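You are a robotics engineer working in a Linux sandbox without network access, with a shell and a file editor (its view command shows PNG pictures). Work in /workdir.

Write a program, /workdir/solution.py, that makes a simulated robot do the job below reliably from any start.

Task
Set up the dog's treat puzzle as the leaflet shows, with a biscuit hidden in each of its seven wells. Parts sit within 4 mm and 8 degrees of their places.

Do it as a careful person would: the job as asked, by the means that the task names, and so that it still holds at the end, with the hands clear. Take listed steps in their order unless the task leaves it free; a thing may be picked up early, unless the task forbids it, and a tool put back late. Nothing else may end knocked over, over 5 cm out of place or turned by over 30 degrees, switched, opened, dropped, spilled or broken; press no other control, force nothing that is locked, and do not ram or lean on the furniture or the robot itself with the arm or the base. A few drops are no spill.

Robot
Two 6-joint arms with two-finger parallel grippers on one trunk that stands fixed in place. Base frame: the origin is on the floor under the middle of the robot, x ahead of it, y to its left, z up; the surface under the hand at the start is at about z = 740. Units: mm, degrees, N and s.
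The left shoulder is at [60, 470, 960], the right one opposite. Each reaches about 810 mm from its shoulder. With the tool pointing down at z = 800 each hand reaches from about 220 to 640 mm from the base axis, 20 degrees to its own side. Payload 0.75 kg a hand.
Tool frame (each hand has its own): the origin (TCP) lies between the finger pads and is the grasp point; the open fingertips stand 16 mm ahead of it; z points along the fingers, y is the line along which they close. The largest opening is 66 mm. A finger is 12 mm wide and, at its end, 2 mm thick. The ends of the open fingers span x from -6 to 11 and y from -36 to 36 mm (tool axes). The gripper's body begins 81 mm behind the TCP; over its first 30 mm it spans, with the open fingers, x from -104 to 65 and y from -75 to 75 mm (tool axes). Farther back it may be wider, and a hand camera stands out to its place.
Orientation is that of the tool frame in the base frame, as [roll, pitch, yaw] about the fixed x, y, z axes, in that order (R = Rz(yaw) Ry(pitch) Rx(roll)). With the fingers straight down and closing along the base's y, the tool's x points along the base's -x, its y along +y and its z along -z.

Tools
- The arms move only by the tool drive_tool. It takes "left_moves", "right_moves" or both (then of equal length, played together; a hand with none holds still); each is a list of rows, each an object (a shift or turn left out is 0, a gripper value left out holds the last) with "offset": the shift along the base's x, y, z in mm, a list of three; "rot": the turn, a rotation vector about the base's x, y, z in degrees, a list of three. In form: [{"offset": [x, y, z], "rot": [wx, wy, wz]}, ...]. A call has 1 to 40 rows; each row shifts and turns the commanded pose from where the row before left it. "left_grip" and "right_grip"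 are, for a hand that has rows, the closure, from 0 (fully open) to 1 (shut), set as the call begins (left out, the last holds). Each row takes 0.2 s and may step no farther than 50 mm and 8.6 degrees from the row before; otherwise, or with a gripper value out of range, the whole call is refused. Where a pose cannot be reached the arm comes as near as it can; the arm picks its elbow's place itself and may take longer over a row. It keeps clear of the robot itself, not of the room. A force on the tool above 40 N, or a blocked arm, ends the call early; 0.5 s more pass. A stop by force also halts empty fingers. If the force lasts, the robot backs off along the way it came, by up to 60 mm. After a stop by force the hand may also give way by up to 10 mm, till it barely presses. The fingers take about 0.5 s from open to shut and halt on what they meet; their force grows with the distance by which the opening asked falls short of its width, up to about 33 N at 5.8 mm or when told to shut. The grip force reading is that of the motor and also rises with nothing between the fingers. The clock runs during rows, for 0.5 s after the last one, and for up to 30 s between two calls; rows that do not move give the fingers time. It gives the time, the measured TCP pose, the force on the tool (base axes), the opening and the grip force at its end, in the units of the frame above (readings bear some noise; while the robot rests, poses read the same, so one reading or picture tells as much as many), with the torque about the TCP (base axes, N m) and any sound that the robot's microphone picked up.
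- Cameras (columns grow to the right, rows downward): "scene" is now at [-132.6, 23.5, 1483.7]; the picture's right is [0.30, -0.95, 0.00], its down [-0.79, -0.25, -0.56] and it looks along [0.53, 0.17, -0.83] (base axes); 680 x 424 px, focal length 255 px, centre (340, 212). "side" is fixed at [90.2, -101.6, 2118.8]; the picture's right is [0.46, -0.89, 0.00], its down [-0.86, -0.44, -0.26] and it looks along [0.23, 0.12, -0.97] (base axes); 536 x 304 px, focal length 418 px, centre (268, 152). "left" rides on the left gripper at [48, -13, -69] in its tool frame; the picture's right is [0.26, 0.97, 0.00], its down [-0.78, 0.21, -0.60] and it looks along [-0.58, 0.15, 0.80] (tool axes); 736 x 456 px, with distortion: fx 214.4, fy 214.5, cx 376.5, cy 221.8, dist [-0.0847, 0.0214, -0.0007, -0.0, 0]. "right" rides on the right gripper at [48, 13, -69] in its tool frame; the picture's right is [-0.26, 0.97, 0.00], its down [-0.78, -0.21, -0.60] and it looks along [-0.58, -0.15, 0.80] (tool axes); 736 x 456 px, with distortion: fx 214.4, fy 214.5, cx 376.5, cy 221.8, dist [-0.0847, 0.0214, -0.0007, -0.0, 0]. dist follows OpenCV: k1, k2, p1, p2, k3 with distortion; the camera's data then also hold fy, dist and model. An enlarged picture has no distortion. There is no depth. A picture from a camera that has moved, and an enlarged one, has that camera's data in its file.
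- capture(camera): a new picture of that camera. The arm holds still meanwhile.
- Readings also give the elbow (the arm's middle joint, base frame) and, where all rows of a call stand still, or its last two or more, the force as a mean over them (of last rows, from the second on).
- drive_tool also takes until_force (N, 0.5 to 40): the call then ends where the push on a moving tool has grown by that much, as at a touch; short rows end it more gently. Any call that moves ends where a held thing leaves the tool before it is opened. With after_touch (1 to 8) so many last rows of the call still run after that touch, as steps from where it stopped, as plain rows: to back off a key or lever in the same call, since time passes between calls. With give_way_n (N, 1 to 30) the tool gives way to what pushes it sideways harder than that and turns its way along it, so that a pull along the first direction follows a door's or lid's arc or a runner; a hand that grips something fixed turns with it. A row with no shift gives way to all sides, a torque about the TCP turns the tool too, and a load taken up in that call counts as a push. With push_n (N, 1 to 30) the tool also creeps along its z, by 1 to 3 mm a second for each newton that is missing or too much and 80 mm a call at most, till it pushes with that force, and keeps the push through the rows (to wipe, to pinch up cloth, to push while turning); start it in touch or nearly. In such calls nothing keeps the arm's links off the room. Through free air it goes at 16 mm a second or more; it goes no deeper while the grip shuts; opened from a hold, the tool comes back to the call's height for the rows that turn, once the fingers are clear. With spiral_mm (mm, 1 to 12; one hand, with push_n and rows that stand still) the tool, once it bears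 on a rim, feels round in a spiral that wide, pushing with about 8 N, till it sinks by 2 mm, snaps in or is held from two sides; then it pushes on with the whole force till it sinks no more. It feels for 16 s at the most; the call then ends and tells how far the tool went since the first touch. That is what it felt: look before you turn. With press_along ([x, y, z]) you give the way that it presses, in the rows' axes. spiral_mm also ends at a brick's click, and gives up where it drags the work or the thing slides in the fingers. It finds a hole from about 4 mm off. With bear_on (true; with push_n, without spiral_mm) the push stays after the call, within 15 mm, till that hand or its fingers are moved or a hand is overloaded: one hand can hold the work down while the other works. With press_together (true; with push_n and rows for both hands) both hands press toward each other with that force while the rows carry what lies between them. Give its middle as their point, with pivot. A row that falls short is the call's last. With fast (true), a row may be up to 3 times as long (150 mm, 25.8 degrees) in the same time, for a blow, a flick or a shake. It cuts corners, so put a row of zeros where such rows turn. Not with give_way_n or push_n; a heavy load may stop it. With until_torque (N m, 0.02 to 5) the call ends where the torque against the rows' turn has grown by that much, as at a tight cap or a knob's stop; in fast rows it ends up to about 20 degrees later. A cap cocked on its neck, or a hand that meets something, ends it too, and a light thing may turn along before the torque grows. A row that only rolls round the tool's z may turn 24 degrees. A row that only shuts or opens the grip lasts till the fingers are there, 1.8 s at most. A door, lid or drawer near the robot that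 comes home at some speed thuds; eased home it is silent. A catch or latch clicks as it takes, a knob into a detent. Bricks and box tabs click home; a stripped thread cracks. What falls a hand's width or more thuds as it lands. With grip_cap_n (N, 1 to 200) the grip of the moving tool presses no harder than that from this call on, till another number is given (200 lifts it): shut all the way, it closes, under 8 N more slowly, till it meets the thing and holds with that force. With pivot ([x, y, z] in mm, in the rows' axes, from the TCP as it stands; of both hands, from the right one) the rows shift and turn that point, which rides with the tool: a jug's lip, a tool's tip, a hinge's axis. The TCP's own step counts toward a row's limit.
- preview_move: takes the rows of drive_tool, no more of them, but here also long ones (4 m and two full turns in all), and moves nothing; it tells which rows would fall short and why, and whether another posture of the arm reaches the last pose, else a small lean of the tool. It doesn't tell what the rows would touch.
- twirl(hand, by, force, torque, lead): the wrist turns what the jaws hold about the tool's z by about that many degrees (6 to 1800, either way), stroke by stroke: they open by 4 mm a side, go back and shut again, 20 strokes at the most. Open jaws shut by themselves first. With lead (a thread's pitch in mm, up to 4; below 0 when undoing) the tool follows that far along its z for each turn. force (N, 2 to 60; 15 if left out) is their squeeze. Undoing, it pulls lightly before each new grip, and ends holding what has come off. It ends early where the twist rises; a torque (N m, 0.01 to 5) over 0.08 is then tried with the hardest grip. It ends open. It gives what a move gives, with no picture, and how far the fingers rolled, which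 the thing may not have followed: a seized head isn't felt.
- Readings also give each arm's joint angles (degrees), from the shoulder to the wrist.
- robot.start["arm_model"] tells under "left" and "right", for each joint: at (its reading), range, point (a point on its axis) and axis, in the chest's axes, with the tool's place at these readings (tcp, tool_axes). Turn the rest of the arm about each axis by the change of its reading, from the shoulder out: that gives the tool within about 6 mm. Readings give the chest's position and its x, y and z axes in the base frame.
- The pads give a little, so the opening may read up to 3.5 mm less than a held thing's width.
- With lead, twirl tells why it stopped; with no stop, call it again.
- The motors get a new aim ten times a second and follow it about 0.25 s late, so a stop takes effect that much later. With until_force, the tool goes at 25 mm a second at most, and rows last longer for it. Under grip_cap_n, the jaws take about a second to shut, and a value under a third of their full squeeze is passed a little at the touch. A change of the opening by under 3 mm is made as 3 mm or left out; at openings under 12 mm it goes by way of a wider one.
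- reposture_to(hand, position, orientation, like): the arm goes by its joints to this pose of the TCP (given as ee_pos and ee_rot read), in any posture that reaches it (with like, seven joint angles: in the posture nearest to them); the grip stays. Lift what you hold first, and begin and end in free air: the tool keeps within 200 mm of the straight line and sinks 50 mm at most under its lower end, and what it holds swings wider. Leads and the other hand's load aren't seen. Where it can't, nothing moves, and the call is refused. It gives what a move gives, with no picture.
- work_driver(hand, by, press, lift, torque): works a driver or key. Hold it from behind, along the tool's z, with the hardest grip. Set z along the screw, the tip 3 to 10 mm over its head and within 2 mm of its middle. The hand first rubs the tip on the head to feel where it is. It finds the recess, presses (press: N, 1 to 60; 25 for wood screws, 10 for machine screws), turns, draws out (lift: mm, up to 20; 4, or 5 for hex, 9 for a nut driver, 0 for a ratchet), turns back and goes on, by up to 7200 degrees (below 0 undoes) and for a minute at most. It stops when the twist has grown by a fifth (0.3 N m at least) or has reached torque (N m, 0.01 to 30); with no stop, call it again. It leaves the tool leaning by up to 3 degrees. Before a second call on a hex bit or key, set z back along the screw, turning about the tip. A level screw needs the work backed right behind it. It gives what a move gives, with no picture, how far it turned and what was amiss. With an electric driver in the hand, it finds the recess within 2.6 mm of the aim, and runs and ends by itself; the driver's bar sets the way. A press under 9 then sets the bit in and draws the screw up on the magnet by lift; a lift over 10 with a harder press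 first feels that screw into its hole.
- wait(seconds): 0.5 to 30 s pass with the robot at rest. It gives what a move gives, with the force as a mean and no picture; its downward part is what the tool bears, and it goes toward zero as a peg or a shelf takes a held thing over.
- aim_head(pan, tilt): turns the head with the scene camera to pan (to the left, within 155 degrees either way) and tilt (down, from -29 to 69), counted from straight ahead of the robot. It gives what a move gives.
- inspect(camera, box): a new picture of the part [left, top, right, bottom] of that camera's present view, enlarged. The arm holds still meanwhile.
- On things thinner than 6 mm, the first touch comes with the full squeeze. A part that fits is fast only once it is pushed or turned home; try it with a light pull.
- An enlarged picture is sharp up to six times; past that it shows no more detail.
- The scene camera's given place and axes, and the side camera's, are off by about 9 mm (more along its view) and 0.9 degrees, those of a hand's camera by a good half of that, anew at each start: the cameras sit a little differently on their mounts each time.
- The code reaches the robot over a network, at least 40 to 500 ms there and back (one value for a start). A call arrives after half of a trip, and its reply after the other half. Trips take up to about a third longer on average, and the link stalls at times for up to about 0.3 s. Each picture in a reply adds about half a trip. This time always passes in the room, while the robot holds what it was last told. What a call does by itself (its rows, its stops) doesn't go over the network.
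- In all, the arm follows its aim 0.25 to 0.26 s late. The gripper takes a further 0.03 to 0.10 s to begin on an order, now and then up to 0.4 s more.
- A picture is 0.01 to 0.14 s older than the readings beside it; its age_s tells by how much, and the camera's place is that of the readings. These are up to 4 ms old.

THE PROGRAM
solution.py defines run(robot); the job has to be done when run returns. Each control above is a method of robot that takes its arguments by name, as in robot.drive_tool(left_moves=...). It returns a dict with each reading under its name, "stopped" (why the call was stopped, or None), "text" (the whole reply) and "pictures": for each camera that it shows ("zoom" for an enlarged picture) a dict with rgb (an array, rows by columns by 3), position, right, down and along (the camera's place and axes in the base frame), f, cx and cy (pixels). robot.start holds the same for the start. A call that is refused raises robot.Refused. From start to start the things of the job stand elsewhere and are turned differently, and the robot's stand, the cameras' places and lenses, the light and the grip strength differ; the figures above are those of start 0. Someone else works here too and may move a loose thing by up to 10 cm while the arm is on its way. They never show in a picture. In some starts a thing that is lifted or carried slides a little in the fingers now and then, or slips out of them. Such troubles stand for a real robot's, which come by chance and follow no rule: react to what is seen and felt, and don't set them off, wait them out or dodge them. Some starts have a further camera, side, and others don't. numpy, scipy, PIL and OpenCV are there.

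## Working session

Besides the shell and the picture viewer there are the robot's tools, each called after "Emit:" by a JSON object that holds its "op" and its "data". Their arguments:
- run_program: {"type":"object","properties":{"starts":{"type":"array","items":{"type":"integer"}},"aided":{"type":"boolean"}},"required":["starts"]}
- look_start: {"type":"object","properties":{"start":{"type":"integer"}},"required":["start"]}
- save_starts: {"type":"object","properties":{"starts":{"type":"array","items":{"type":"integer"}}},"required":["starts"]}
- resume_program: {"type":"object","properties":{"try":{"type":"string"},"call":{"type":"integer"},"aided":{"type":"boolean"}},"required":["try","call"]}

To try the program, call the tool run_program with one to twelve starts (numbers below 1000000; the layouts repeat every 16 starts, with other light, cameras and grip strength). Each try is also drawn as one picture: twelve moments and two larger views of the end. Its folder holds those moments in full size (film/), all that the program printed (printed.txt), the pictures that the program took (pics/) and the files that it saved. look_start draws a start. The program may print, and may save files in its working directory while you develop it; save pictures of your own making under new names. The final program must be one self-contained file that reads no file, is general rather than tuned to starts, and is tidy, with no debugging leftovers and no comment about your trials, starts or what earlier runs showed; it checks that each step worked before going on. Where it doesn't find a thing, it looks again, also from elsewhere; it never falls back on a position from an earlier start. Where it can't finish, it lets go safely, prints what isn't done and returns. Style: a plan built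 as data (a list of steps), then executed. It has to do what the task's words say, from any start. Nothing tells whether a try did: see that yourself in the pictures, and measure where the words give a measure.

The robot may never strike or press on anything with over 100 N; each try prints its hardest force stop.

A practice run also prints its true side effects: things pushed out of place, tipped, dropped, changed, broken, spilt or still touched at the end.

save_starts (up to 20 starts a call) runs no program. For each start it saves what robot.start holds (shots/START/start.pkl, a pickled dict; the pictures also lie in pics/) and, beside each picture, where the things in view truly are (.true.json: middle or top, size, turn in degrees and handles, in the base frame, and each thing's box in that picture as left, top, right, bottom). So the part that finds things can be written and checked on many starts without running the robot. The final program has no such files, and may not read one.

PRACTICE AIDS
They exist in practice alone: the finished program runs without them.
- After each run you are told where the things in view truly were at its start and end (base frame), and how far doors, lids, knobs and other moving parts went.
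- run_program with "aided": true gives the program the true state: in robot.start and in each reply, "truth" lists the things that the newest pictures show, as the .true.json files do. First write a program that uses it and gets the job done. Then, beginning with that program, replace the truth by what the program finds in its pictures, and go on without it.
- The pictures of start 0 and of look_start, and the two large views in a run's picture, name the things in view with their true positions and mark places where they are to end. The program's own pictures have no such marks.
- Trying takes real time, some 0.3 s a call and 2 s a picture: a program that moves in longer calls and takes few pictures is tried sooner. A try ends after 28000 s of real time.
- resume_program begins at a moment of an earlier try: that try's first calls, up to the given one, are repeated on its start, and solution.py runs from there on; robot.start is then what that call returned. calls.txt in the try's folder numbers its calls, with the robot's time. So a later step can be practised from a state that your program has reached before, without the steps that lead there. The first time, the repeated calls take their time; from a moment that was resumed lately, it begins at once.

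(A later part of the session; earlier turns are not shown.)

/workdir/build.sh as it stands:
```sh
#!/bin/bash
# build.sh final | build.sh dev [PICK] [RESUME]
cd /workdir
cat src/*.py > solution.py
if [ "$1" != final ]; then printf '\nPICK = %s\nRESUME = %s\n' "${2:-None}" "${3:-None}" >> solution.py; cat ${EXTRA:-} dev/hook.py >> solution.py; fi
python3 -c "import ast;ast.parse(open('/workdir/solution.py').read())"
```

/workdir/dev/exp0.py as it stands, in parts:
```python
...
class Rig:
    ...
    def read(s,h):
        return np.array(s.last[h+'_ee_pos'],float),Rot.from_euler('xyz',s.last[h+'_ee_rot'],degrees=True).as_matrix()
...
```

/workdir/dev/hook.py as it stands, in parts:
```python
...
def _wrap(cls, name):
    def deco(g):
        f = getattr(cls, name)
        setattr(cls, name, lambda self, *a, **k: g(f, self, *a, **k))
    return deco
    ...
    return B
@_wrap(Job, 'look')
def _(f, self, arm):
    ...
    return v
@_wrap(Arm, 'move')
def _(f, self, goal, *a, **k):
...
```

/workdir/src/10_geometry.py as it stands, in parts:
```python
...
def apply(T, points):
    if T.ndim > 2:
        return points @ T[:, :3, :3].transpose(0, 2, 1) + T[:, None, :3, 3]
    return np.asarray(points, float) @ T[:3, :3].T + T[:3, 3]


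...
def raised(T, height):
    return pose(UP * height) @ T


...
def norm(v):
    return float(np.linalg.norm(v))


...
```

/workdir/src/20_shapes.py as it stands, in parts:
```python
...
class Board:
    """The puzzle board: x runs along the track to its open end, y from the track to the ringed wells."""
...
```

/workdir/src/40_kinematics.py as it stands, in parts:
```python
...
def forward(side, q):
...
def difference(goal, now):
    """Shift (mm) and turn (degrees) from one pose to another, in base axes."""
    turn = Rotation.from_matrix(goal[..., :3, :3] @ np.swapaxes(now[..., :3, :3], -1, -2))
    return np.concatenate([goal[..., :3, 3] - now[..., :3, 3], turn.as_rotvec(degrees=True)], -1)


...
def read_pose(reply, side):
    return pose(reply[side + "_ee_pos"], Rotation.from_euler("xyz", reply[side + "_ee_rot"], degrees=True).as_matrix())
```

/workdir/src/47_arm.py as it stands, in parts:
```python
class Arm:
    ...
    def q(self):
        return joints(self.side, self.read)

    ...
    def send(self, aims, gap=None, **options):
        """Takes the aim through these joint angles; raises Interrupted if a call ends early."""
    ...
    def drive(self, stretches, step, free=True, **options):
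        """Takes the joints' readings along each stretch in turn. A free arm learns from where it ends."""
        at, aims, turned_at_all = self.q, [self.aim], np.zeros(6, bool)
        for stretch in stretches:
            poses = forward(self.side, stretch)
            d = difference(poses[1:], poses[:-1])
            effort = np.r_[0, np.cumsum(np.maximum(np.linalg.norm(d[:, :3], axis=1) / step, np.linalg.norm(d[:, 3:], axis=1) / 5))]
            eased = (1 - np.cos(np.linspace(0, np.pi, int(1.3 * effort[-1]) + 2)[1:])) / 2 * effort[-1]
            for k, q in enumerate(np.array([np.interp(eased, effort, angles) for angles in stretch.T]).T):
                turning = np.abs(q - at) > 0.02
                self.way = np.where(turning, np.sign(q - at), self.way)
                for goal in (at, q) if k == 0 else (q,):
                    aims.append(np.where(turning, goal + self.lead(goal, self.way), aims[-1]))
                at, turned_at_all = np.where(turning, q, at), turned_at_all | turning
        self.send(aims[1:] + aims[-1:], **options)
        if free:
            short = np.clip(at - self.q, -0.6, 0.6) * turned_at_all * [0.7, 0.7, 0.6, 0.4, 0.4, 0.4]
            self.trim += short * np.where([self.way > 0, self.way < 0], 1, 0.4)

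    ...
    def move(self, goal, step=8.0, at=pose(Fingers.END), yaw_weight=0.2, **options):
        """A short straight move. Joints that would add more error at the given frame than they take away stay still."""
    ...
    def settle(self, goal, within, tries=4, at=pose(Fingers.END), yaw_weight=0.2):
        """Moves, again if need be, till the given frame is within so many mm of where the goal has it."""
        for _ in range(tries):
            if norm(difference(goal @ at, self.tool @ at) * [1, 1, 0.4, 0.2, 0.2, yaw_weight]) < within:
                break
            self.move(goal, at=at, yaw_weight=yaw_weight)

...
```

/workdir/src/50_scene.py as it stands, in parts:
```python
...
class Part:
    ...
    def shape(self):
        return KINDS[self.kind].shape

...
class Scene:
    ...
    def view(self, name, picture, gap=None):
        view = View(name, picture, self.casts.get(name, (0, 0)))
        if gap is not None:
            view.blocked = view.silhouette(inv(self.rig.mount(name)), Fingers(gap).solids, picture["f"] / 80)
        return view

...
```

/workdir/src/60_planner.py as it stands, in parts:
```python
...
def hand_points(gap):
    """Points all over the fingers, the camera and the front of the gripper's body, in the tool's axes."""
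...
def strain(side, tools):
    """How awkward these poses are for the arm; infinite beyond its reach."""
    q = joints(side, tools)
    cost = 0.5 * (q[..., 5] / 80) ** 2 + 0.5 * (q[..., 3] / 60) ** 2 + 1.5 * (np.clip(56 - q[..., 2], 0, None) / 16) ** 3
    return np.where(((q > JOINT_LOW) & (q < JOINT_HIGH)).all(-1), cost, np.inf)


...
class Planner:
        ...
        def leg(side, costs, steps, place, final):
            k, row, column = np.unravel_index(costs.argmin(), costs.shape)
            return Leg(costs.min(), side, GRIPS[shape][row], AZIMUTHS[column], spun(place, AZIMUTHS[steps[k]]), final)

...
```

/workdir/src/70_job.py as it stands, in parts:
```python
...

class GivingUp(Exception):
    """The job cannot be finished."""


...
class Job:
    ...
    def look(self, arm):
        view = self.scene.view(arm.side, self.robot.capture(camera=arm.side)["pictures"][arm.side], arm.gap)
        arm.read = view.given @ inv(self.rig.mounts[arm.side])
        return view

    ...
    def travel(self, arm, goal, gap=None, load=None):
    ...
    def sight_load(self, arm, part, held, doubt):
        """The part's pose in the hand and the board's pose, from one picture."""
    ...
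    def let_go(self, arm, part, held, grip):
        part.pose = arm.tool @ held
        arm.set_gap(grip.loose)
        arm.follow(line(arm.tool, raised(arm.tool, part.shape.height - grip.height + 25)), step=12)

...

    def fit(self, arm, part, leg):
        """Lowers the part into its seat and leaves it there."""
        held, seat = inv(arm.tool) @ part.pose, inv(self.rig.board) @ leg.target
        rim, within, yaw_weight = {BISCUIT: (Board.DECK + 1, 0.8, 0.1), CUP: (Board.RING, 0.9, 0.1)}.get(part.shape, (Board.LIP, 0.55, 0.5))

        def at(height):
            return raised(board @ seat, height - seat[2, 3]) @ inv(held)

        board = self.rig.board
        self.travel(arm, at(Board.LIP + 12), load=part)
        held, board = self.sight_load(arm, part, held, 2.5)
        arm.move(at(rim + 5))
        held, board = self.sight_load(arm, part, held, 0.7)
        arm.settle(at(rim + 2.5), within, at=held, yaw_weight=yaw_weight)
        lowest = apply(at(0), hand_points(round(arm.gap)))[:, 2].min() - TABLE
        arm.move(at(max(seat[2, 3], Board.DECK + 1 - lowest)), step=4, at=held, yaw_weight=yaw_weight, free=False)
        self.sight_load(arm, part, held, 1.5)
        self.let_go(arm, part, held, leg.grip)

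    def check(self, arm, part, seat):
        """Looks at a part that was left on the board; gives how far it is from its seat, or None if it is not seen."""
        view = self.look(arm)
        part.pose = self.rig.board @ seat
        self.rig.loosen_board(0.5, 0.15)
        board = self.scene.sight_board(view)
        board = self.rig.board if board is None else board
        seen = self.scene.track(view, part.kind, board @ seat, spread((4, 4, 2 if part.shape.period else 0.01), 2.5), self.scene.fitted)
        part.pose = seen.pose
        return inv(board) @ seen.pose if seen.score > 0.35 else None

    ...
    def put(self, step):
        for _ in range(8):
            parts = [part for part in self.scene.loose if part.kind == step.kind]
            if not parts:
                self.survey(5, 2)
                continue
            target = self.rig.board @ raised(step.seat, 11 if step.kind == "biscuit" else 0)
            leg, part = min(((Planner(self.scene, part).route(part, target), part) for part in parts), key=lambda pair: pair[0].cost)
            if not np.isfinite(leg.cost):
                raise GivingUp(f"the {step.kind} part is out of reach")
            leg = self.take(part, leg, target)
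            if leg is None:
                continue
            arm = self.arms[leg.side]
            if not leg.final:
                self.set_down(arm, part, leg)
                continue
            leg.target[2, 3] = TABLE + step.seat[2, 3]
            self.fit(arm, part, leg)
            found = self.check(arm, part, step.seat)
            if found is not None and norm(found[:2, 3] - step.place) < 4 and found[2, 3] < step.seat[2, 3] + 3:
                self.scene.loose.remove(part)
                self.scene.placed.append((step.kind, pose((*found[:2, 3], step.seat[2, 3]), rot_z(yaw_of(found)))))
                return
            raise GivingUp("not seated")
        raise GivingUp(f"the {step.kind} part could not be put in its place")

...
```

```bash
cd /workdir && cat runs/008_start9/printed.txt; cut -c1-170 runs/008_start9/dev.txt
```

```text
[1] reposture [ 0.3 -1.1 -0.   0.   0.3  0.3] time_s: 2.2 | left_ee_pos: [262.5, 519.3, 1015.7] | left_ee_rot: [-179.8, -0.8, 180.0] | left_wrist_force: [6.1, 0.7, 2.1] |
[2] reposture [-0.2 -1.4  0.1  0.  -0.2 -0.1] time_s: 4.9 | left_ee_pos: [261.7, 519.5, 1015.2] | left_ee_rot: [-179.8, -0.8, -179.9] | left_wrist_force: [6.1, 1.0, 1.0] 
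[5]   board off [ 0.8 -0.  -0.2 -0.5 -4.   8.2] rest [ 0.  -0.  -0.  -0.   0.  -0.1]
[10] SURVEY 15 front 260.0 [('blu', 0.96), ('bon', 0.96), ('red', 0.95), ('bis', 0.91), ('gre', 0.83), ('bis', 0.83), ('ora', 0.82), ('ora', 0.82), ('yel', 0.81), ('bis',
[11]   follow right [423.7 -57.4 865. ] -> [-1.9 -2.4  0.4  0.1  0.1 -0.1] q [49. 45. 58.  0. 77. -0.]
[12]   crept [ 0.5  0.1  0.5 -0.  -0.   0. ]
[12]   board off [-0.4 -3.  -0.6  7.6 -8.8 -1. ] rest [ 0.  -0.1 -0.   0.1  0.   0. ]
[13]   follow right [433.6 -46.2 865. ] -> [-0.3 -0.2 -1.6 -0.4  0.1  0. ] q [ 49.  50.  48.  -2.  85. -48.]
[14]   board off [-0.1 -0.3 -0.1  0.3  0.2 -0.2] rest [-0.  -0.1 -0.   0.   0.1 -0.1]
[15]   follow right [433.6 -46.2 865. ] -> [ 0.3 -0.8  1.8 -0.2  0.  -0.1] q [49. 50. 48. -2. 85. 52.]
[16]   crept [ 0.1 -0.3  0.6 -0.   0.  -0. ]
[16]   board off [ 0.1  0.  -0.   0.1  0.1 -0. ] rest [ 0.  0. -0.  0. -0. -0.]
[17]   follow right [441.7 -37.  865. ] -> [-1.6 -0.5 -3.4 -0.4  0.3 -0. ] q [49. 34. 84. -2. 38.  2.]
[18]   crept [ 0.3 -0.1  0.6 -0.  -0.  -0. ]
[18]   board off [-0.   0.   0.1  0.6 -0.8 -0.2] rest [-0.  -0.   0.   0.2 -0.2 -0.1]
[19]   follow right [ 260. -520. 1020.] -> [-0.7 -0.  -0.7  0.2  0.1  0.1] q [-14. -29. 126.  -2.  86. -12.]
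[20]   follow left [413.   48.2 865. ] -> [-0.4  0.4 -0.3  0.1  0.2 -0. ] q [-50.  46.  56.  -0.  78.   0.]
[21]   crept [-1.   1.1 -0.   0.1  0.   0. ]
[21]   board off [ -2.4  -2.7   0.7   5.3 -17.4   4.5] rest [-0.  -0.1 -0.   0.  -0.1  0.1]
[22]   follow left [422.6  36.7 865. ] -> [-0.2  0.4  0.4 -0.   0.  -0.1] q [-50.  49.  49.  -4.  82. -49.]
[23]   crept [ 0.3  0.2  0.4  0.  -0.  -0. ]
[23]   board off [-0.2 -0.3  0.   1.5  0.8  0.4] rest [-0.1 -0.1  0.   0.6  0.4  0.1]
[24]   follow left [422.6  36.7 865. ] -> [-1.1  1.3 -7.1  0.4  0.4  0.4] q [-50.  50.  49.  -4.  81.  51.]
[25]   crept [-0.6  2.5 -0.1  0.1 -0.  -0.1]
[25]   board off [ 0.2 -0.  -0.  -1.9  0.2  0. ] rest [ 0.1 -0.  -0.  -1.1  0.   0. ]
[26]   follow left [440.6  15.2 865. ] -> [-1.4 -1.8  1.4  0.   0.1 -0.1] q [-50.  36.  78.  -4.  37.   1.]
[27]   crept [-1.   1.1 -0.3  0.1  0.  -0. ]
[27]   board off [-0.  -0.   0.   0.2 -0.5  0.1] rest [-0.   0.   0.   0.1 -0.3  0.1]
[27] STEP 0 Step(action='put', kind='biscuit', place=(-96.0, 46.0)) t 78 cpu 12 real 61
[27] TAKE biscuit 0.79 at [ 122.1 -133.7   -0. ] lean 0.0 yaw 89.4 left tilt 25 cost 3.0 final True
[28]   follow left [ 320.6 -122.9  811.6] -> [-1.1 -0.1  3.9 -0.1 -0.1 -0.1] q [-65.  53.  55.  -6.  46.   7.]
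[29]   crept [-0.7  1.3 -0.1  0.1  0.  -0.1]
[29]   found biscuit 0.88 at [ 111.9 -139.4   -1.5] lean 0.0 yaw 89.4 true [ 112.  -139.    -0.5] tilt 0
[30]   follow left [ 315.3 -114.   778.9] -> [ 0.9  0.7  0.1  0.2 -0.  -0.1] q [-65.  57.  52.  -5.  50.   6.]
[31]   crept [-1.   1.7 -0.5  0.1  0.1 -0.1]
[31]   track biscuit 0.92 at [ 111.8 -139.5   -1.7] lean 0.2 yaw 89.4 true [ 112.  -139.    -0.5] tilt 0
[32]   move left [ 0.  -2.4 -2.7 -0.1  0.1  0.2] -> [ 2.2 -2.9  1.9 -1.2 -0.7  0.2] F [ 2.3 -3.1  1.9]
[33]   move left [-2.2  2.9 -1.9  1.2  0.7 -0.2] -> [-0.1  0.1  0.3 -0.2 -0.3  0.2] F [-0.2  1.7  0.8]
[34]   move left [  0.1  -0.1 -14.2   0.2   0.3  -0.2] -> [ 0.3 -0.8  3.1 -0.4 -0.4  0.3] F [-0.2 -0.7  1.8]
[35]   move left [-0.3  0.8 -3.1  0.4  0.4 -0.3] -> [-0.1 -0.3  0.1 -0.3 -0.4  0.2] F [ 1.  -2.8  2.9]
[36]   gap 0 -> 25.1 force 8.2 moved [-0.9  1.6 -2. ]
[36] TOOK ('left', 20, np.int64(290), np.float64(2.7), True)
[37]   follow left [497.8  95.2 813.4] -> [-1.   1.8 -2.5  0.5  0.3  0.1] q [-40.  41.  78.  -3.  41.  -1.]
[38]   crept [-0.6  0.8  0.1  0.1 -0.  -0.1]
[38]   board off [-0.2  0.1  0.1  0.4  0.   0. ] rest [-0.2  0.1  0.1  0.2 -0.1  0. ]
[38]   track biscuit 0.85 at [-96.9  47.   50. ] lean 1.4 yaw -60.0 true [-97.   47.   51.5] tilt 0
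[39]   move left [ -1.4  -0.7 -17.1  -1.   -0.7   0. ] -> [ 1.2  0.3  1.3 -0.3 -0.4 -0.1] F [ 0.8 -0.4  2.2]
[40]   crept [-0.9  0.9 -0.9  0.2  0.1  0. ]
[40]   board off [-0.1  0.1  0.1 -0.1 -0.1 -0.3] rest [-0.1  0.1  0.1 -0.  -0.1 -0.2]
[40]   track biscuit 0.78 at [-97.2  45.9  33.5] lean 0.5 yaw -60.1 true [-97.   46.   34.5] tilt 1
[41]   move left [-0.3 -1.1 -3.2 -0.2 -0.3  0.1] -> [ 0.4  0.2 -2.   0.2  0.6 -0.1] F [-2.7  1.6  2.5]
[42]   move left [-0.4 -0.2  2.  -0.2 -0.6  0.1] -> [ 0.5 -0.  -2.1  0.1  0.5 -0.1] F [-1.4  1.   2.3]
[43]   move left [-0.5  0.   2.1 -0.1 -0.5  0.1] -> [ 0.7 -0.1 -1.7  0.1  0.4 -0.2] F [ 4.8 -2.6 -4.2]
[44]   move left [-0.7  0.1  1.7 -0.1 -0.4  0.2] -> [ 0.8 -0.7  1.4 -0.3  0.4 -0.3] F [ 7.3 -6.2 -4.1]
[45]   move left [-0.8  0.7 -7.8  0.3 -0.4  0.3] -> [ 0.6  1.   2.3 -1.  -0.9  0. ] F [ 6.5 -5.7 -2.4]
[46]   crept [-0.6  0.6 -0.1  0.   0.1 -0.1]
[46]   board off [-0.1  0.1  0.1  0.2  0.   0.1] rest [-0.1  0.1  0.1  0.2  0.   0.1]
[46]   track biscuit 0.83 at [-97.6  45.7  26.6] lean 1.2 yaw -60.0 true [-98.   46.   27.6] tilt 3
[47]   gap 33 -> 33.1 force 0.0 moved [ 0.5 -0.6  0.4]
[48]   follow left [495.7  97.9 820.2] -> [ 1.3 -1.8  2.5 -0.2  0.   0.1] q [-40.  39.  81.  -4.  37.  -0.]
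[49]   crept [-0.6  0.7  0.   0.   0.  -0. ]
[49]   board off [-0.1  0.   0.   0.2 -0.1  0.2] rest [-0.1  0.   0.   0.1 -0.1  0.2]
[49]   track biscuit 0.72 at [-96.4  46.3  10.4] lean 2.3 yaw 0.0 true [-97.   46.    9.6] tilt 0
[49] STEP 1 Step(action='put', kind='biscuit', place=(-81.0, -43.0)) t 119 cpu 18 real 101
[49] TAKE biscuit 0.80 at [343.3 -16.7   7. ] lean 0.0 yaw 89.5 right tilt 0 cost 3.2 final False
[50]   follow left [ 260.  520. 1020.] -> [-0.2 -0.8  0.7  0.2 -0.5 -0.2] q [ 14. -30. 126.  -4.  83.  15.]
[51]   follow right [ 444.2 -345.   817. ] -> [ 1.5  0.4 -1.2  0.2 -0.7  0.1] q [ 18.  23. 108.  -2.  51.  -0.]
[52]   crept [ 0.9  0.4 -0.  -0.2  0.1 -0.1]
[52]   found biscuit 0.80 at [332.5 -16.9   7.9] lean 0.0 yaw 89.5 true [332.  -19.    6.5] tilt 0
[52]   found biscuit 0.86 at [281.  -43.7   6.7] lean 0.0 yaw 89.5 true [281.  -46.    6.5] tilt 0
[53]   follow right [ 443.9 -334.1  786.8] -> [ 0.5 -0.5  0.2 -0.1 -0.1 -0.2] q [ 19.  27. 107.  -2.  48.   1.]
[54]   crept [ 0.1 -0.1  0.5 -0.1 -0.  -0. ]
[54]   track biscuit 0.88 at [332.6 -17.1   8.1] lean 0.6 yaw 89.5 true [332.  -19.    6.5] tilt 0
[55]   move right [ -0.5   0.4 -17.3   0.1   0.7   0.2] -> [-2.  -0.3 -2.2 -0.3  0.1 -0.1] F [-3.5 -1.7  2.4]
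[56]   move right [ 2.   0.3  2.2  0.3 -0.1  0.1] -> [-0.9 -0.1 -0.8 -0.2 -0.3  0.1] F [ 3.7  1.8 -4.1]
[57]   gap 0 -> 25.2 force 4.0 moved [0.6 0.7 0.5]
[57] TOOK ('right', 0, np.int64(20), np.float64(3.2), False)
[58]   follow right [305.8  33.1 777. ] -> [-0.2  1.3  2.5  0.2 -0.1  0.2] q [64. 54. 57. -2. 71.  6.]
[59]   crept [ 0.3 -0.   0.4 -0.  -0.  -0.1]
[59]   board off [ 0.1 -0.  -0.1  0.  -0.5 -0.3] rest [ 0.  -0.  -0.   0.  -0.3 -0.2]
[59]   track biscuit 0.90 at [ -36.  -149.3   16. ] lean 0.2 yaw -50.3 true [ -36.  -149.    16.6] tilt 1
[60]   move right [ -0.7  -1.8 -12.   -0.   -0.2  -0.1] -> [-1.7 -2.4 -2.1 -0.9  0.6  0.2] F [-2.  -5.6  2. ]
[61]   move right [ 1.7  2.4 -1.9  0.9 -0.6 -0.2] -> [-0.  -1.6 -1.3 -0.5  0.6 -0.1] F [-5.3 -9.3  1.3]
[62]   gap 33 -> 33.2 force 0.1 moved [-0.2  0.4  0.1]
[63]   follow right [304.9  31.2 795.7] -> [ 1.   0.4  3.   0.5 -0.4  0.1] q [64. 52. 57. -2. 73.  6.]
[63] TAKE biscuit 0.80 at [ -32.4 -150.2   -1.3] lean 0.8 yaw -50.5 left tilt 0 cost 1.2 final True
[64]   follow right [ 260. -520. 1020.] -> [-1.7 -0.3 -0.6  0.2  0.4  0.5] q [-14. -29. 126.  -2.  86. -13.]
[65]   follow left [305.7  25.3 808.7] -> [ 0.2  1.   0.8 -0.2 -0.1  0. ] q [-60.  40.  78.  -5.  61.   1.]
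[66]   crept [-1.   1.3  0.1  0.1 -0.  -0. ]
[66]   found biscuit 0.83 at [ -31.4 -149.3   -1.6] lean 0.0 yaw 89.5 true [ -33.  -150.    -0.5] tilt 0
[66]   found yellow 0.95 at [  47.7 -134.3   -1.1] lean 0.0 yaw 84.0 true [  46.  -135.    -0.5] tilt 0 yaw 84
[67]   follow left [306.4  24.1 777.3] -> [ 0.1  0.6 -0.6  0.1  0.2 -0.2] q [-60.  44.  77.  -4.  59.   0.]
[68]   crept [-1.3  1.4  0.4  0.1  0.  -0. ]
[68]   track biscuit 0.84 at [ -31.5 -149.8   -1.5] lean 0.3 yaw 89.5 true [ -33.  -150.    -0.5] tilt 0
[69]   move left [  0.8  -2.  -16.7   0.1  -0.2   0.2] -> [ 0.8 -1.7  0.7 -0.6 -0.4 -0.3] F [-1.3  3.1  2.4]
[70]   move left [-0.8  1.7 -0.7  0.6  0.4  0.3] -> [ 0.3 -1.3 -0.8 -0.6 -0.4 -0. ] F [-0.2 -0.8  1.7]
[71]   move left [-0.3  1.3  0.8  0.6  0.4  0. ] -> [-0.6  0.8 -2.  -0.2 -0.2 -0.4] F [ 0.1 -0.8  1.1]
[72]   gap 0 -> 25.3 force 3.8 moved [-1.1  2.2 -1.6]
[72] TOOK ('left', 0, np.int64(300), np.float64(1.2), True)
[73]   follow left [414.   77.1 811.9] -> [ 2.1  0.1  1.4 -0.2 -0.2  0.4] q [-47.  44.  69.  -4.  66. -38.]
[74]   crept [-0.2  0.4 -0.   0.1  0.  -0.1]
[74]   board off [-0.1 -0.1 -0.   0.9  0.4  0.3] rest [-0.  -0.  -0.   0.6  0.3  0.2]
[74]   track biscuit 0.84 at [-81.3 -35.5  54.5] lean 0.6 yaw -39.6 true [-82.  -37.   56.5] tilt 1
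[75]   move left [ -7.   -0.8 -21.3  -0.2   0.6  -0.4] -> [ 0.7  0.4  0.5  0.5 -0.3  0.2] F [ 1.3 -1.7  2.5]
[76]   crept [-0.7  0.4 -0.   0.   0.  -0.1]
[76]   board off [-0.  -0.1  0.   0.7  0.2  0.2] rest [-0.  -0.1  0.   0.5  0.1  0.2]
[76]   track biscuit 0.76 at [-81.2 -42.1  33.7] lean 1.1 yaw -39.9 true [-82.  -44.   35.5] tilt 1
[77]   move left [-0.4 -0.8 -3.   0.2  1.1 -0. ] -> [-1.  -1.   0.4 -0.2 -1.1 -0.2] F [1.1 0.1 2.3]
[78]   move left [ 1.   1.  -0.4  0.2  1.1  0.2] -> [-0.9 -0.1 -0.8 -0.2 -1.   0.2] F [-0.3  0.2  2.7]
[79]   move left [ 0.9  0.1 -5.7  0.2  1.  -0.2] -> [-0.1  0.1 -0.4 -0.2 -1.1  0.3] F [-1.1  0.5  2.7]
[80]   board off [ 0.  -0.1  0.   0.5  0.5  0.1] rest [ 0.  -0.1  0.   0.4  0.4  0.1]
[80]   track biscuit 0.79 at [-81.  -42.7  23.4] lean 0.6 yaw -39.6 true [-82.  -45.   26.6] tilt 1
[81]   gap 33 -> 33.4 force 0.1 moved [ 0.   0.2 -0.6]
[82]   follow left [408.   77.5 815.1] -> [0.8 0.3 0.  0.1 0.3 0.1] q [-48.  43.  70.  -4.  67. -38.]
[83]   board off [-0.  -0.   0.   0.6  0.2  0.2] rest [-0.   0.   0.   0.3  0.1  0.2]
[83]   track biscuit 0.79 at [-79.6 -42.5  10.2] lean 2.7 yaw 0.0 true [-80.  -44.    9.6] tilt 0
[83] STEP 2 Step(action='put', kind='blue', place=(80.3, -43.0)) t 204 cpu 27 real 173
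[83] TAKE blue 0.96 at [-188.3  -18.6    7. ] lean 0.0 yaw 1.1 left tilt 25 cost 1.2 final True
[84]   follow left [431.5 186.9 818.6] -> [-0.5  2.6 -2.3  0.1  0.3 -0.1] q [-34.  23. 113. -20.  21.  29.]
[85]   crept [-0.8  1.1 -0.1  0.  -0.   0. ]
[85]   found blue 0.95 at [-199.7  -28.7    7.2] lean 0.1 yaw 1.9 true [-199.   -29.     6.5] tilt 0 yaw 2
[86]   follow left [421.7 198.6 799.8] -> [ 0.2 -0.3  0.9 -0.2 -0.2 -0.3] q [-32.  24. 116. -36.  20.  55.]
[87]   crept [-0.9  1.  -0.5  0.1  0.  -0.1]
[87]   track blue 0.97 at [-199.7  -28.6    6.7] lean 0.3 yaw 1.7 true [-199.   -29.     6.5] tilt 0 yaw 2
[88]   move left [  0.7  -0.6 -23.9  -0.2   0.1   0.2] -> [ 1.4  0.4  0.9  0.3 -0.4 -0.2] F [-2.2  1.9  2.4]
[89]   move left [-1.4 -0.4 -0.9 -0.3  0.4  0.2] -> [ 1.2  1.   0.1  0.6 -0.4  0. ] F [-0.9  1.1  1.6]
[90]   move left [-1.2 -1.  -0.1 -0.6  0.4 -0. ] -> [-0.4 -0.4 -0.3  0.7 -0.4 -0.5] F [-0.1  1.   2.6]
[91]   gap 0 -> 20.5 force 17.9 moved [-0.1 -0.4 -0.3]
[91] TOOK ('left', 25, np.int64(210), np.float64(1.5), True)
[92]   follow left [410.3 -81.6 819.5] -> [-0.6 -0.7 -1.5 -0.1  0.  -0. ] q [-57.  55.  51.  -5.  48.   4.]
[93]   crept [-0.8  1.3 -0.4  0.1  0.  -0.1]
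[93]   board off [ 0.1  0.  -0.1 -1.  -0.7 -0.1] rest [ 0.1  0.  -0.  -0.7 -0.3 -0. ]
[93]   track blue 0.96 at [ 82.3 -42.3  48.5] lean 2.1 yaw 0.3 true [ 82.  -43.   49.5] tilt 1 yaw 1
[94]   move left [-1.2  1.6 -5.6  2.1 -0.3 -0.3] -> [-0.9  2.  -2.5 -0.8  0.5 -0.6] F [-3.3  4.5  1.4]
[95]   crept [-1.   1.4 -0.4  0.1  0.1 -0. ]
[95]   board off [ 0.1  0.  -0.  -0.8 -0.6 -0.2] rest [ 0.1  0.  -0.  -0.6 -0.3 -0.2]
[95]   track blue 0.89 at [ 76.8 -45.4  40. ] lean 0.9 yaw -0.7 true [ 77.  -46.   41.5] tilt 1 yaw 0
[96]   move left [ 1.6 -3.3  0.2  0.8 -0.6  0.7] -> [ 0.9 -1.4  1.7 -1.9 -0.  -0.1] F [-0.8  1.8  1.3]
[97]   move left [-0.9  1.4 -1.7  1.9  0.   0.1] -> [ 1.  -1.4  1.2 -1.8 -0.1 -0.1] F [ 1.9 -1.8  1.8]
[98]   move left [-1.   1.4 -1.2  1.8  0.1  0.1] -> [-1.   1.3 -1.6 -1.   0.4 -0.4] F [-1.4 -0.3  1.2]
[99]   move left [ 1.  -1.3  1.6  1.  -0.4  0.4] -> [-0.2 -0.2  1.  -0.9 -0.5  0.2] F [-5.4  9.8  0.1]
[100]   move left [  0.2   0.2 -14.4   0.9   0.5  -0.2] -> [ 0.4 -1.3  6.5 -0.4 -0.6 -0.2] F [-6.2  9.9  3.8]
[101]   crept [-1.1  1.3 -0.3  0.1 -0.  -0.1]
[101]   board off [ 0.1  0.  -0.1 -0.7 -0.3 -0.1] rest [ 0.1  0.  -0.  -0.5 -0.2 -0.1]
[101]   track blue 0.87 at [ 80.5 -44.   33.1] lean 1.5 yaw -0.6 true [ 80.  -45.   34.5] tilt 1 yaw 0
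[102]   gap 27 -> 27.4 force 0.2 moved [ 1.1 -0.9 -2. ]
[103]   follow left [407.6 -79.4 839.3] -> [-0.5  0.3  0.3  0.   0.  -0.2] q [-57.  53.  50.  -3.  53.   3.]
[104]   crept [-0.9  0.9  1.5 -0.1 -0.1  0. ]
[104]   board off [ 0.1  0.  -0.1 -0.6 -0.1  0.2] rest [ 0.1  0.  -0.  -0.4  0.   0.1]
[104]   track blue 0.95 at [ 79.6 -43.   29.5] lean 0.9 yaw 0.3 true [ 80.  -44.   27.5] tilt 0 yaw 0
[104] STEP 3 Step(action='slide', kind='blue', place=(-81.0, -43.0)) t 243 cpu 31 real 211
[105]   follow left [408.1 -80.7 822.6] -> [ 0.4 -0.2  2.   0.  -0.1 -0.2] q [-61.  57.  45.  12.  57. -37.]
[106]   crept [-0.7  0.5 -0.1  0.1  0.1 -0.1]
[106]   board off [0.1 0.1 0.  0.7 0.2 0.1] rest [0.1 0.1 0.  0.5 0.2 0.1]
[107]   move left [ 0.4 -1.1 -9.  -0.  -0.  -0.1] -> [ 1.4 -2.4  2.7 -0.3 -0.1  0.3] F [-4.7  9.   0.9]
[108]   move left [-1.4  2.4 -2.7  0.3  0.1 -0.3] -> [ 0.2 -0.3 -0.9  0.5  0.3  0.5] F [-3.7  7.8  1.7]
[109]   move left [ -0.2   0.3 -16.1  -0.5  -0.3  -0.5] -> [-0.5 -0.5  3.6  1.2  0.3  0.6] F [-6.5 13.1  1.9]
[110]   follow left [409.4  76.8 798.7] -> [-2.1 -0.5 -1.4  0.2  0.3 -0.3] q [-52.  34.  97.  16.  27. -37.]
[111]   move left [ 2.1  7.5  1.4 -0.2 -0.3  0.3] -> [-1.2 -0.4 -1.2  0.4  0.1 -0.4] F [ 4.9 -5.8 -4. ]
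[112]   move left [-1.2 -4.   1.2 -0.4 -0.1  0.4] -> [ 0.   0.3  0.  -0.5 -0.1 -0.2] F [ 0.9 -1.3 -3. ]
[113]   follow left [406.9  79.7 833.7] -> [-1.1 -0.8 -0.4  0.  -0.1 -0. ] q [-51.  29.  97.  14.  31. -35.]
[114]   crept [-0.5  0.5  0.1  0.  -0.  -0.1]
[114]   board off [ 0.  -0.   0.   0.6 -0.2  0.1] rest [ 0.  -0.   0.   0.3 -0.1  0.1]
[114]   track blue 0.93 at [-80.6 -42.5  28.2] lean 0.5 yaw 0.4 true [-81.  -42.   27.5] tilt 0 yaw 0
[114] STEP 4 Step(action='put', kind='green', place=(-96.0, 46.0)) t 264 cpu 32 real 230
[114] TAKE green 0.83 at [-317.7   94.2    5.8] lean 5.7 yaw 89.5 left tilt 5 cost 0.0 final True
[115]   follow left [542.6 313.8 827.3] -> [ 0.4 -2.2  1.1 -0.2 -0.2 -0.3] q [-19.  33.  87.   1.  50.  -1.]
[116]   crept [-0.4  0.4 -0.1  0.   0.  -0. ]
[116]   found green 0.90 at [-329.3   78.1    5.8] lean 0.1 yaw 89.5 true [-330.    78.     6.5] tilt 0
[117]   follow left [530.2 326.9 815.4] -> [-0.9 -0.8  1.3  0.1 -0.2 -0. ] q [-16.  34.  88.  -4.  53.   4.]
[118]   crept [-0.3  0.1  0.2 -0.   0.1 -0. ]
[118]   track green 0.94 at [-328.9   78.5    5.7] lean 0.3 yaw 89.5 true [-330.    78.     6.5] tilt 0
[119]   move left [ 1.8  0.5 -4.6 -0.3  0.2  0. ] -> [ 0.8 -0.9  0.3  0.  -0.8 -0.1] F [ 1.8 -0.9  2.5]
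[120]   move left [ -0.8   0.8 -25.3  -0.    0.8   0.1] -> [-0.5  0.  -1.3  0.3  0.2 -0. ] F [-2.9  0.   3.3]
[121]   gap 0 -> 39.8 force 8.1 moved [ 0.2  0.6 -2.6]
[121] TOOK ('left', 5, np.int64(340), np.float64(0.0), True)
[122]   follow left [499.8  92.6 831.5] -> [ 0.   0.6 -0.3  0.1  0.1  0.4] q [-40.  50.  53.  -4.  71.  -1.]
[123]   crept [-0.8  0.7 -0.3  0.1  0.  -0.1]
[123]   board off [-0.3  0.1 -0.  -0.3 -0.  -0.2] rest [-0.3  0.1 -0.  -0.2 -0.1 -0.2]
[123]   track green 0.77 at [-97.1  45.5  53.3] lean 0.5 yaw 70.3 true [-97.   45.   54.5] tilt 0
[124]   move left [  0.5  -1.2 -14.2   0.4  -0.1  -0.4] -> [ 0.   0.3 -1.4  0.5  0.8 -0.3] F [-9.8  8.3 -0.3]
[125]   crept [-0.8  0.8 -0.   0.   0.1 -0. ]
[125]   board off [-0.3  0.   0.  -0.2  0.1 -0.1] rest [-0.3  0.   0.  -0.1  0.  -0.1]
[125]   track green 0.74 at [-97.8  44.   38.1] lean 2.0 yaw 69.6 true [-97.   45.   38.5] tilt 1
[126]   move left [ 1.  -1.2 -1.4 -0.6 -1.6  0.5] -> [ 0.3 -0.5 -0.6  0.6  1.5 -1.1] F [-9.6  8.4  1.2]
[127]   move left [-0.3  0.5 -9.3 -0.6 -1.5  1.1] -> [ 1.5 -0.9  1.2  0.8  1.8 -1.2] F [-10.9   7.7   1. ]
[128]   crept [-0.7  0.9  0.1  0.1  0.  -0. ]
[128]   board off [-0.3 -0.   0.   0.1 -0.  -0. ] rest [-0.2 -0.   0.   0.  -0.  -0. ]
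[128]   track green 0.82 at [-95.7  48.1  26.9] lean 0.4 yaw 68.8 true [-96.   47.   28.5] tilt 1
[129]   gap 47 -> 46.9 force 0.0 moved [ 1.3 -1.1 -0.9]
[130]   follow left [501.8  91.7 848.5] -> [ 0.7 -0.  -0.2 -0.1  0.  -0.1] q [-40.  52.  46.  -4.  78.   1.]
[131]   crept [-0.5  1.  -0.2  0.1  0.  -0. ]
[131]   board off [-0.1 -0.1  0.   0.   0.3 -0.3] rest [-0.1 -0.1  0.   0.1  0.2 -0.3]
[131]   track green 0.82 at [-95.1  46.4  26.9] lean 2.2 yaw 0.0 true [-97.   47.   27.5] tilt 0
[132]   follow left [ 260.  520. 1020.] -> [ 0.5 -0.3 -0.3 -0.  -0.  -0.2] q [ 14. -29. 125.  -4.  83.  15.]
[132] END t 305 cpu 37 real 267
```

```bash
cd /workdir && cat > dev/lag.py <<'E'
from lib import *
ev,ctl=pickle.load(open(sys.argv[1]+'/events.pkl','rb'))
for c,side,q0,a0,w0,tr,goal,q1,a1,w1,free,n in ctl:
    if side!=sys.argv[2] or not(int(sys.argv[3])<=c<=int(sys.argv[4])): continue
    f=lambda v:' '.join(f'{x:5.2f}' if abs(x)<10 else f'{x:5.0f}' for x in v)
    print(f'{c:3d} da',f(a1-a0),'| dq',f(q1-q0),'| lag',f(a1-q1))
E
python3 dev/lag.py runs/008_start9 left 28 112; python3 - <<'E'
import sys; sys.path.insert(0,'/workdir/dev')
from lib import *
for s in range(0,16,2):
    st=pickle.load(open(f'/workdir/shots/{s}/start.pkl','rb')); r=Rig(st)
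    print(s,r.mounts['left'][:3,3],r.mounts['right'][:3,3],r.mounts['left'][:3,2]*100,st['pictures']['left'].get('age_s'))
print(st['pictures']['left'].keys(), st['pictures']['left']['position'],st['pictures']['left']['right'])
E
```

```text
 28 da   -16    20   -25 -2.44  9.58  5.96 | dq   -16    17   -24 -2.30  9.15  5.47 | lag  0.05 -0.26 -0.92 -0.20  0.00  0.36
 30 da -0.17  4.29 -1.93  0.95  3.20 -0.64 | dq -0.03  4.79 -3.58  0.68  3.98 -0.46 | lag -0.07 -0.46  0.14  0.10 -0.59  0.10
 32 da -0.08 -0.02  0.00  0.00 -1.16 -0.51 | dq -0.07  0.52 -0.53  0.23 -1.45 -0.57 | lag -0.08 -0.62 -0.17 -0.05  0.04  0.02
 33 da -0.07  0.00  0.00  0.00  1.18  0.00 | dq -0.09  0.01  0.05  0.05  1.04 -0.17 | lag -0.07 -0.62 -0.22 -0.09  0.19  0.19
 34 da  0.00  1.48  0.00  0.00 -1.87 -0.34 | dq -0.02  1.14  0.04  0.06 -1.49 -0.06 | lag -0.04 -0.28 -0.27 -0.15 -0.20 -0.09
 35 da  0.00  0.17  0.00  0.00  0.00  0.00 | dq -0.02  0.24  0.10 -0.00 -0.24  0.00 | lag -0.02 -0.35 -0.36 -0.15  0.05 -0.09
 37 da    26   -18    26  2.40 -7.02 -6.18 | dq    25   -18    25  2.45 -6.77 -6.42 | lag  0.15 -0.44 -0.00 -0.11 -0.53  0.09
 39 da  0.00  1.03  2.20 -0.63 -4.07  0.52 | dq  0.07  0.91  2.16 -0.45 -4.71  0.34 | lag  0.07 -0.16 -0.24 -0.30  0.19  0.20
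 41 da  0.00  0.29  0.00 -0.25 -0.81  0.29 | dq -0.02  0.75 -0.37 -0.20 -0.19  0.05 | lag  0.09 -0.59 -0.08 -0.41 -0.45  0.49
 42 da  0.00  0.00  0.00  0.00  0.00  0.00 | dq -0.00  0.02  0.02  0.00 -0.13  0.00 | lag  0.10 -0.61 -0.09 -0.41 -0.32  0.49
 43 da  0.00 -2.63  0.19  0.00  0.00  0.00 | dq  0.02 -0.05  0.03 -0.07 -0.08  0.17 | lag  0.08 -3.19  0.07 -0.34 -0.24  0.32
 44 da  0.00 -0.22  0.17  0.00  0.00  0.00 | dq  0.07 -0.39  0.14 -0.53 -0.05  0.50 | lag  0.01 -3.03  0.10  0.19 -0.19 -0.18
 45 da  0.00  0.00  2.11  0.00 -3.60  0.00 | dq -0.01 -0.17  2.03  0.64 -3.27 -0.76 | lag  0.02 -2.86  0.18 -0.45 -0.52  0.58
 48 da  0.00 -3.73 -1.48  0.13  4.62 -0.19 | dq -0.00 -3.41 -1.27 -0.29  4.57  0.09 | lag  0.03 -3.09 -0.15 -0.04 -0.33  0.31
 50 da    55   -67    45 -0.25    46    15 | dq    54   -68    45  0.01    46    15 | lag  0.42 -1.07  0.00 -0.25  0.20  0.39
 65 da   -75    71   -49 -0.93   -22   -15 | dq   -74    70   -48 -1.02   -22   -14 | lag -0.09 -0.09 -0.98 -0.16  0.38 -0.08
 67 da -0.38  3.75  0.51  1.12 -3.69 -0.82 | dq -0.28  4.23 -1.00  0.76 -2.68 -0.49 | lag -0.15 -0.31  0.06  0.17 -0.45 -0.38
 69 da -0.04  1.60  0.00  0.00 -2.41 -0.08 | dq -0.14  1.98 -0.36  0.30 -2.39 -0.18 | lag -0.02 -0.38 -0.13 -0.11 -0.30 -0.26
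 70 da  0.00  0.00  0.44  0.00  0.00 -0.30 | dq -0.03  0.06  0.23 -0.01 -0.30 -0.31 | lag  0.01 -0.44  0.09 -0.10 -0.00 -0.25
 71 da  0.00  0.00  0.00  0.00  0.54  0.78 | dq  0.04  0.05  0.16 -0.02  0.31  0.43 | lag -0.02 -0.49 -0.07 -0.09  0.23  0.10
 73 da    14 -1.48 -8.36 -0.18  9.50   -38 | dq    13 -1.67 -8.99 -0.19  9.90   -38 | lag  0.15 -0.30  0.22 -0.18 -0.22  0.00
 75 da -0.88  1.26  1.91  0.00 -3.04 -0.27 | dq -0.54  1.44  1.58  0.02 -2.60 -0.35 | lag -0.19 -0.43  0.45 -0.24 -0.65  0.03
 77 da -0.13  0.22  0.00  0.00 -0.19  0.00 | dq -0.25  0.33 -0.07 -0.01 -0.28 -0.00 | lag -0.05 -0.41  0.27 -0.23 -0.46 -0.03
 78 da  0.38  0.00  0.00  0.00  0.00 -0.36 | dq  0.11  0.04  0.16 -0.07 -0.14 -0.25 | lag  0.22 -0.45  0.11 -0.16 -0.32 -0.13
 79 da  0.03  0.65  0.00  0.00 -0.74  0.00 | dq  0.05  0.61  0.10  0.05 -0.79 -0.12 | lag  0.20 -0.41  0.01 -0.20 -0.27 -0.01
 82 da  0.00 -5.55 -1.50  0.00  4.40  0.00 | dq  0.17 -2.86 -1.41 -0.23  4.53  0.20 | lag  0.01 -3.13 -0.15 -0.06 -0.37 -0.20
 84 da    14   -20    43   -16   -46    67 | dq    14   -21    43   -16   -46    67 | lag -0.11 -2.44  0.15  0.54 -0.45 -0.76
 86 da  2.39  3.33  2.62   -15 -0.55    25 | dq  2.32  1.26  2.26   -15 -0.40    25 | lag -0.09 -0.21  0.19  0.81 -0.44 -1.02
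 88 da  0.00  3.59  0.00 -6.86 -3.17  7.43 | dq  0.03  3.64 -0.18 -5.42 -3.09  5.94 | lag -0.14 -0.18  0.16 -0.76 -0.48  0.47
 89 da -0.31  0.00  0.00  2.10  0.00 -2.07 | dq -0.10  0.03  0.08  0.84 -0.24 -0.97 | lag -0.35 -0.21  0.08  0.49 -0.24 -0.63
 90 da -0.15  0.00  0.00  0.00  0.00 -0.00 | dq -0.25  0.03  0.02  0.11  0.06  0.21 | lag -0.25 -0.24  0.06  0.38 -0.30 -0.84
 92 da   -25    27   -64    35    32   -56 | dq   -25    27   -64    35    32   -56 | lag -0.20 -0.59  0.19  0.37 -0.23 -0.54
 94 da  0.00  0.08  0.99  0.00  0.00  1.40 | dq -0.03  0.39  0.52  0.19  0.23  0.85 | lag -0.18 -0.61  0.03  0.22 -0.24 -0.11
 96 da  0.00 -0.21  0.00  0.00 -1.39 -1.00 | dq -0.09  0.34 -0.69  0.23 -0.91 -0.86 | lag -0.08 -0.80 -0.04  0.01 -0.43 -0.31
 97 da  0.00  0.00  0.62  0.00  0.00  0.45 | dq -0.01  0.06 -0.02  0.08 -0.04  0.03 | lag -0.07 -0.85  0.59 -0.07 -0.39  0.12
 98 da  0.00  0.00  0.00  0.00  1.11  0.01 | dq  0.00  0.08  0.10 -0.09  0.84  0.30 | lag -0.08 -0.93  0.49  0.02 -0.12 -0.17
 99 da -0.49  0.00 -1.10  1.74  0.00 -1.46 | dq -0.36 -0.05 -0.32  1.52 -0.02 -1.53 | lag -0.20 -0.88 -0.30  0.25 -0.09 -0.10
100 da  0.00  2.01 -1.07  0.00  0.00  0.41 | dq -0.08  1.25 -0.98  0.31  0.03  0.18 | lag -0.12 -0.13 -0.39 -0.06 -0.12  0.13
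103 da  0.00 -6.15 -1.70  0.19  4.85 -0.02 | dq -0.00 -3.23 -1.43 -0.16  4.68  0.29 | lag -0.12 -3.30 -0.55  0.20 -0.00 -0.21
105 da -3.86  6.92 -3.90    15  3.36   -41 | dq -3.73  4.76 -5.74    15  4.27   -41 | lag -0.22 -0.60  0.50  0.29 -0.57 -0.56
107 da  0.00  1.17 -1.65  0.00  0.00  0.00 | dq -0.02  1.48 -1.60  0.08 -0.19 -0.27 | lag -0.18 -0.73  0.12  0.23 -0.30 -0.31
108 da -0.07  0.18  0.00  0.00  0.95  0.00 | dq -0.04  0.45 -0.43 -0.04  0.97  0.03 | lag -0.20 -1.00  0.55  0.27 -0.31 -0.34
109 da  0.00  2.13 -1.82  0.00  0.00  0.00 | dq -0.21  1.61 -0.83  0.59 -0.07 -0.57 | lag  0.00 -0.48 -0.44 -0.32 -0.24  0.23
110 da  9.98   -29    55  4.75   -30  0.22 | dq  9.89   -27    54  3.74   -30  1.02 | lag  0.09 -2.75  0.42  0.69 -0.56 -0.58
111 da  0.55 -0.60  0.99  0.00  0.00  0.64 | dq  0.57 -0.73  1.39  0.44 -0.70  0.23 | lag  0.07 -2.61  0.02  0.25  0.14 -0.17
112 da -0.58  0.00  0.00  0.00 -1.30 -0.91 | dq -0.29 -0.07  0.01  0.03 -0.60 -0.71 | lag -0.23 -2.55  0.01  0.22 -0.57 -0.37
0 [ 48.69 -12.07 -69.69] [ 47.56  12.66 -69.31] [-57.77  15.25  80.19] 0.038
2 [ 49.34 -13.53 -69.81] [ 47.66  12.68 -69.38] [-57.57  15.19  80.34] 0.046
4 [ 46.49 -12.05 -69.53] [ 47.78  12.66 -69.31] [-57.79  15.34  80.16] 0.055
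6 [ 49.26 -12.25 -69.4 ] [ 47.58  12.72 -69.25] [-57.7   15.45  80.2 ] 0.032
8 [ 47.19 -11.37 -69.5 ] [ 47.58  12.58 -69.5 ] [-57.79  15.23  80.18] 0.05
10 [ 49.18 -13.37 -69.4 ] [ 47.66  12.7  -69.56] [-57.65  15.38  80.25] 0.019
12 [ 47.26 -11.43 -69.42] [ 47.86  12.42 -69.44] [-57.85  15.2   80.14] 0.034
14 [ 46.55 -13.34 -69.21] [ 47.96  12.97 -69.39] [-57.79  15.22  80.18] 0.022
dict_keys(['position', 'right', 'down', 'along', 'f', 'cx', 'cy', 'fy', 'dist', 'model', 'age_s', 'rgb']) [ 347.9  237.2 1071.5] [-0.25  0.97  0.01]
```

```bash
cd /workdir && python3 - <<'E'
import sys; sys.path.insert(0,'/workdir/dev')
from lib import *
for s in range(0,16,2):
    st=pickle.load(open(f'/workdir/shots/{s}/start.pkl','rb')); r=Rig(st)
    print(s,*[difference(read_pose(st,h),forward(h,np.delete(st[h+'_joint angles'],2)))[:3] for h in SHOULDERS], read_pose(st,'left')[:3,:3]@(r.mounts['left'][:3,3]-[47.7,-12.7,-69.4]))
log=pickle.load(open('runs/007_start8/log.pkl','rb'))
for l in log:
    if l[0]=='go' or l[0][1]=='still': print(l[0],l[2][:3,3],l[3],l[5])
E
```

```text
0 [  -0.38 -733.89    0.05] [-0.13 -0.08  0.16] [-0.98  0.63  0.31]
2 [  -0.26 -755.79   -0.2 ] [-0.26 -0.11  0.39] [-1.64 -0.84  0.41]
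4 [   0.07 -797.62    0.5 ] [-0.44  0.    0.55] [1.22 0.65 0.13]
6 [   0.04 -864.94    0.28] [-0.09 -0.16  0.24] [-1.56  0.45  0.01]
8 [  -0.23 -820.94    0.33] [-0.42 -0.17  0.59] [0.52 1.33 0.11]
10 [  -0.4  -794.03    0.82] [ 0.04 -0.16 -0.19] [-1.48 -0.67  0.01]
12 [   0.01 -726.46    0.74] [-0.41 -0.22 -0.01] [0.44 1.26 0.03]
14 [  -0.38 -438.06    0.41] [-0.17 -0.85  0.04] [ 1.15 -0.64 -0.21]
go [ 397.2 -126.2  841.4] [45.3 33.8 83.   0.7 64.   0.3] 5.3
(0, 'still') [ 397.5 -124.9  840.5] [45.4 34.1 82.7  0.7 64.   0.2] 6.1
(0, 'still') [ 397.7 -124.7  840.6] [45.4 34.1 82.6  0.7 64.   0.2] 6.8
(0, 'still') [ 397.8 -124.5  840.7] [45.4 34.1 82.6  0.8 64.   0.2] 7.6
(0, 'still') [ 398.1 -123.7  840.4] [45.4 34.1 82.6  0.8 63.8  0.2] 8.3
(0, 'still') [ 398.1 -123.6  840.4] [45.4 34.1 82.6  0.8 63.8  0.2] 9.1
go [476.   11.6 845. ] [48.8 47.7 60.7  1.7 45.  -2. ] 137.5
(1, 'still') [476.7  12.9 845.4] [48.8 47.9 60.3  1.7 45.  -2. ] 138.3
(1, 'still') [476.8  13.1 845.5] [48.8 47.9 60.3  1.7 45.  -2. ] 139.0
(1, 'still') [476.9  13.3 845.6] [48.8 47.9 60.2  1.7 44.9 -2.1] 139.8
(1, 'still') [476.8  13.4 845.5] [48.8 47.9 60.2  1.7 44.9 -2.1] 140.5
(1, 'still') [476.8  13.6 845.6] [48.8 47.9 60.2  1.7 44.9 -2.1] 141.3
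```

```bash
cd /workdir && python3 - <<'E'
p='/workdir/src/70_job.py'; s=open(p).read()
s=s.replace('''        arm.read = view.given @ inv(self.rig.mounts[arm.side])
''','''        view.given = arm.read @ self.rig.mounts[arm.side]
''')
a=s.index('    def fit('); b=s.index('    def check(')
s=s[:a]+'''    def fit(self, arm, part, leg):
        """Lowers the part into its seat, again if it lands on the rim, and leaves it there."""
        held, seat, board = inv(arm.tool) @ part.pose, inv(self.rig.board) @ leg.target, self.rig.board
        rim, play, yaw_weight = SOCKETS[part.shape]

        def at(height):
            return raised(board @ seat, height - seat[2, 3]) @ inv(held)

        self.travel(arm, at(Board.LIP + 10), load=part)
        for attempt in range(12):
            held, board = self.sight_load(arm, part, held, 1.0 if attempt else 2.5)
            now = inv(board) @ part.pose
            lowest = apply(at(0), hand_points(round(arm.gap)))[:, 2].min() - TABLE
            depth = max(seat[2, 3], Board.DECK + 1 - lowest)
            if now[2, 3] < min(depth + 2.5, rim - 1.5):
                break
            miss = norm(difference(now, seat) * [0.6 if part.shape.period else 1, 1, 0, 0, 0, yaw_weight])
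            if miss > play or now[2, 3] > rim + 6:
                if now[2, 3] < rim + 1:
                    arm.move(raised(arm.tool, rim + 3 - now[2, 3]), at=held, yaw_weight=yaw_weight)
                arm.settle(at(rim + 3), 0.6 * play, at=held, yaw_weight=yaw_weight)
                if part.shape.period:
                    continue
            arm.move(at(depth - 0.5), step=4, at=held, yaw_weight=yaw_weight, free=False)
        self.let_go(arm, part, held, leg.grip)

'''+s[b:]
s=s.replace('''class GivingUp(''','''# For each shape: the height of its seat's rim, its play in the seat, and the mm that a degree of yaw takes of it.
SOCKETS = {BISCUIT: (Board.DECK, 1.6, 0.05), CUP: (Board.RING, 1.6, 0.05), COVER: (Board.WALL, 0.9, 0.5), BONE: (Board.WALL, 0.9, 0.5)}


class GivingUp(''')
s=s.replace("found[2, 3] < step.seat[2, 3] + 3:","found[2, 3] < step.seat[2, 3] + 4:")
open(p,'w').write(s)
p='/workdir/src/47_arm.py'; s=open(p).read()
s=s.replace("self.send(aims[1:] + aims[-1:], **options)","self.send(aims[1:] + 3 * aims[-1:], **options)")
open(p,'w').write(s)
p='/workdir/src/60_planner.py'; s=open(p).read()
s=s.replace("    cost = 0.5 * (q[..., 5] / 80) ** 2 + 0.5 * (q[..., 3] / 60) ** 2 + 1.5 * (np.clip(56 - q[..., 2], 0, None) / 16) ** 3\n",
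"""    cost = 0.5 * (q[..., 5] / 80) ** 2 + 0.5 * (q[..., 3] / 50) ** 2
    cost += 1.5 * (np.clip(56 - q[..., 2], 0, None) / 16) ** 3 + (np.clip(35 - q[..., 4], 0, None) / 15) ** 2
""")
open(p,'w').write(s)
p='/workdir/dev/hook.py'; s=open(p).read()
a=s.index("@_wrap(Job, 'look')"); b=s.index("@_wrap(Arm, 'move')")
s=s[:a]+s[b:]
open(p,'w').write(s)
E
./build.sh dev
```

```text
(no output)
```

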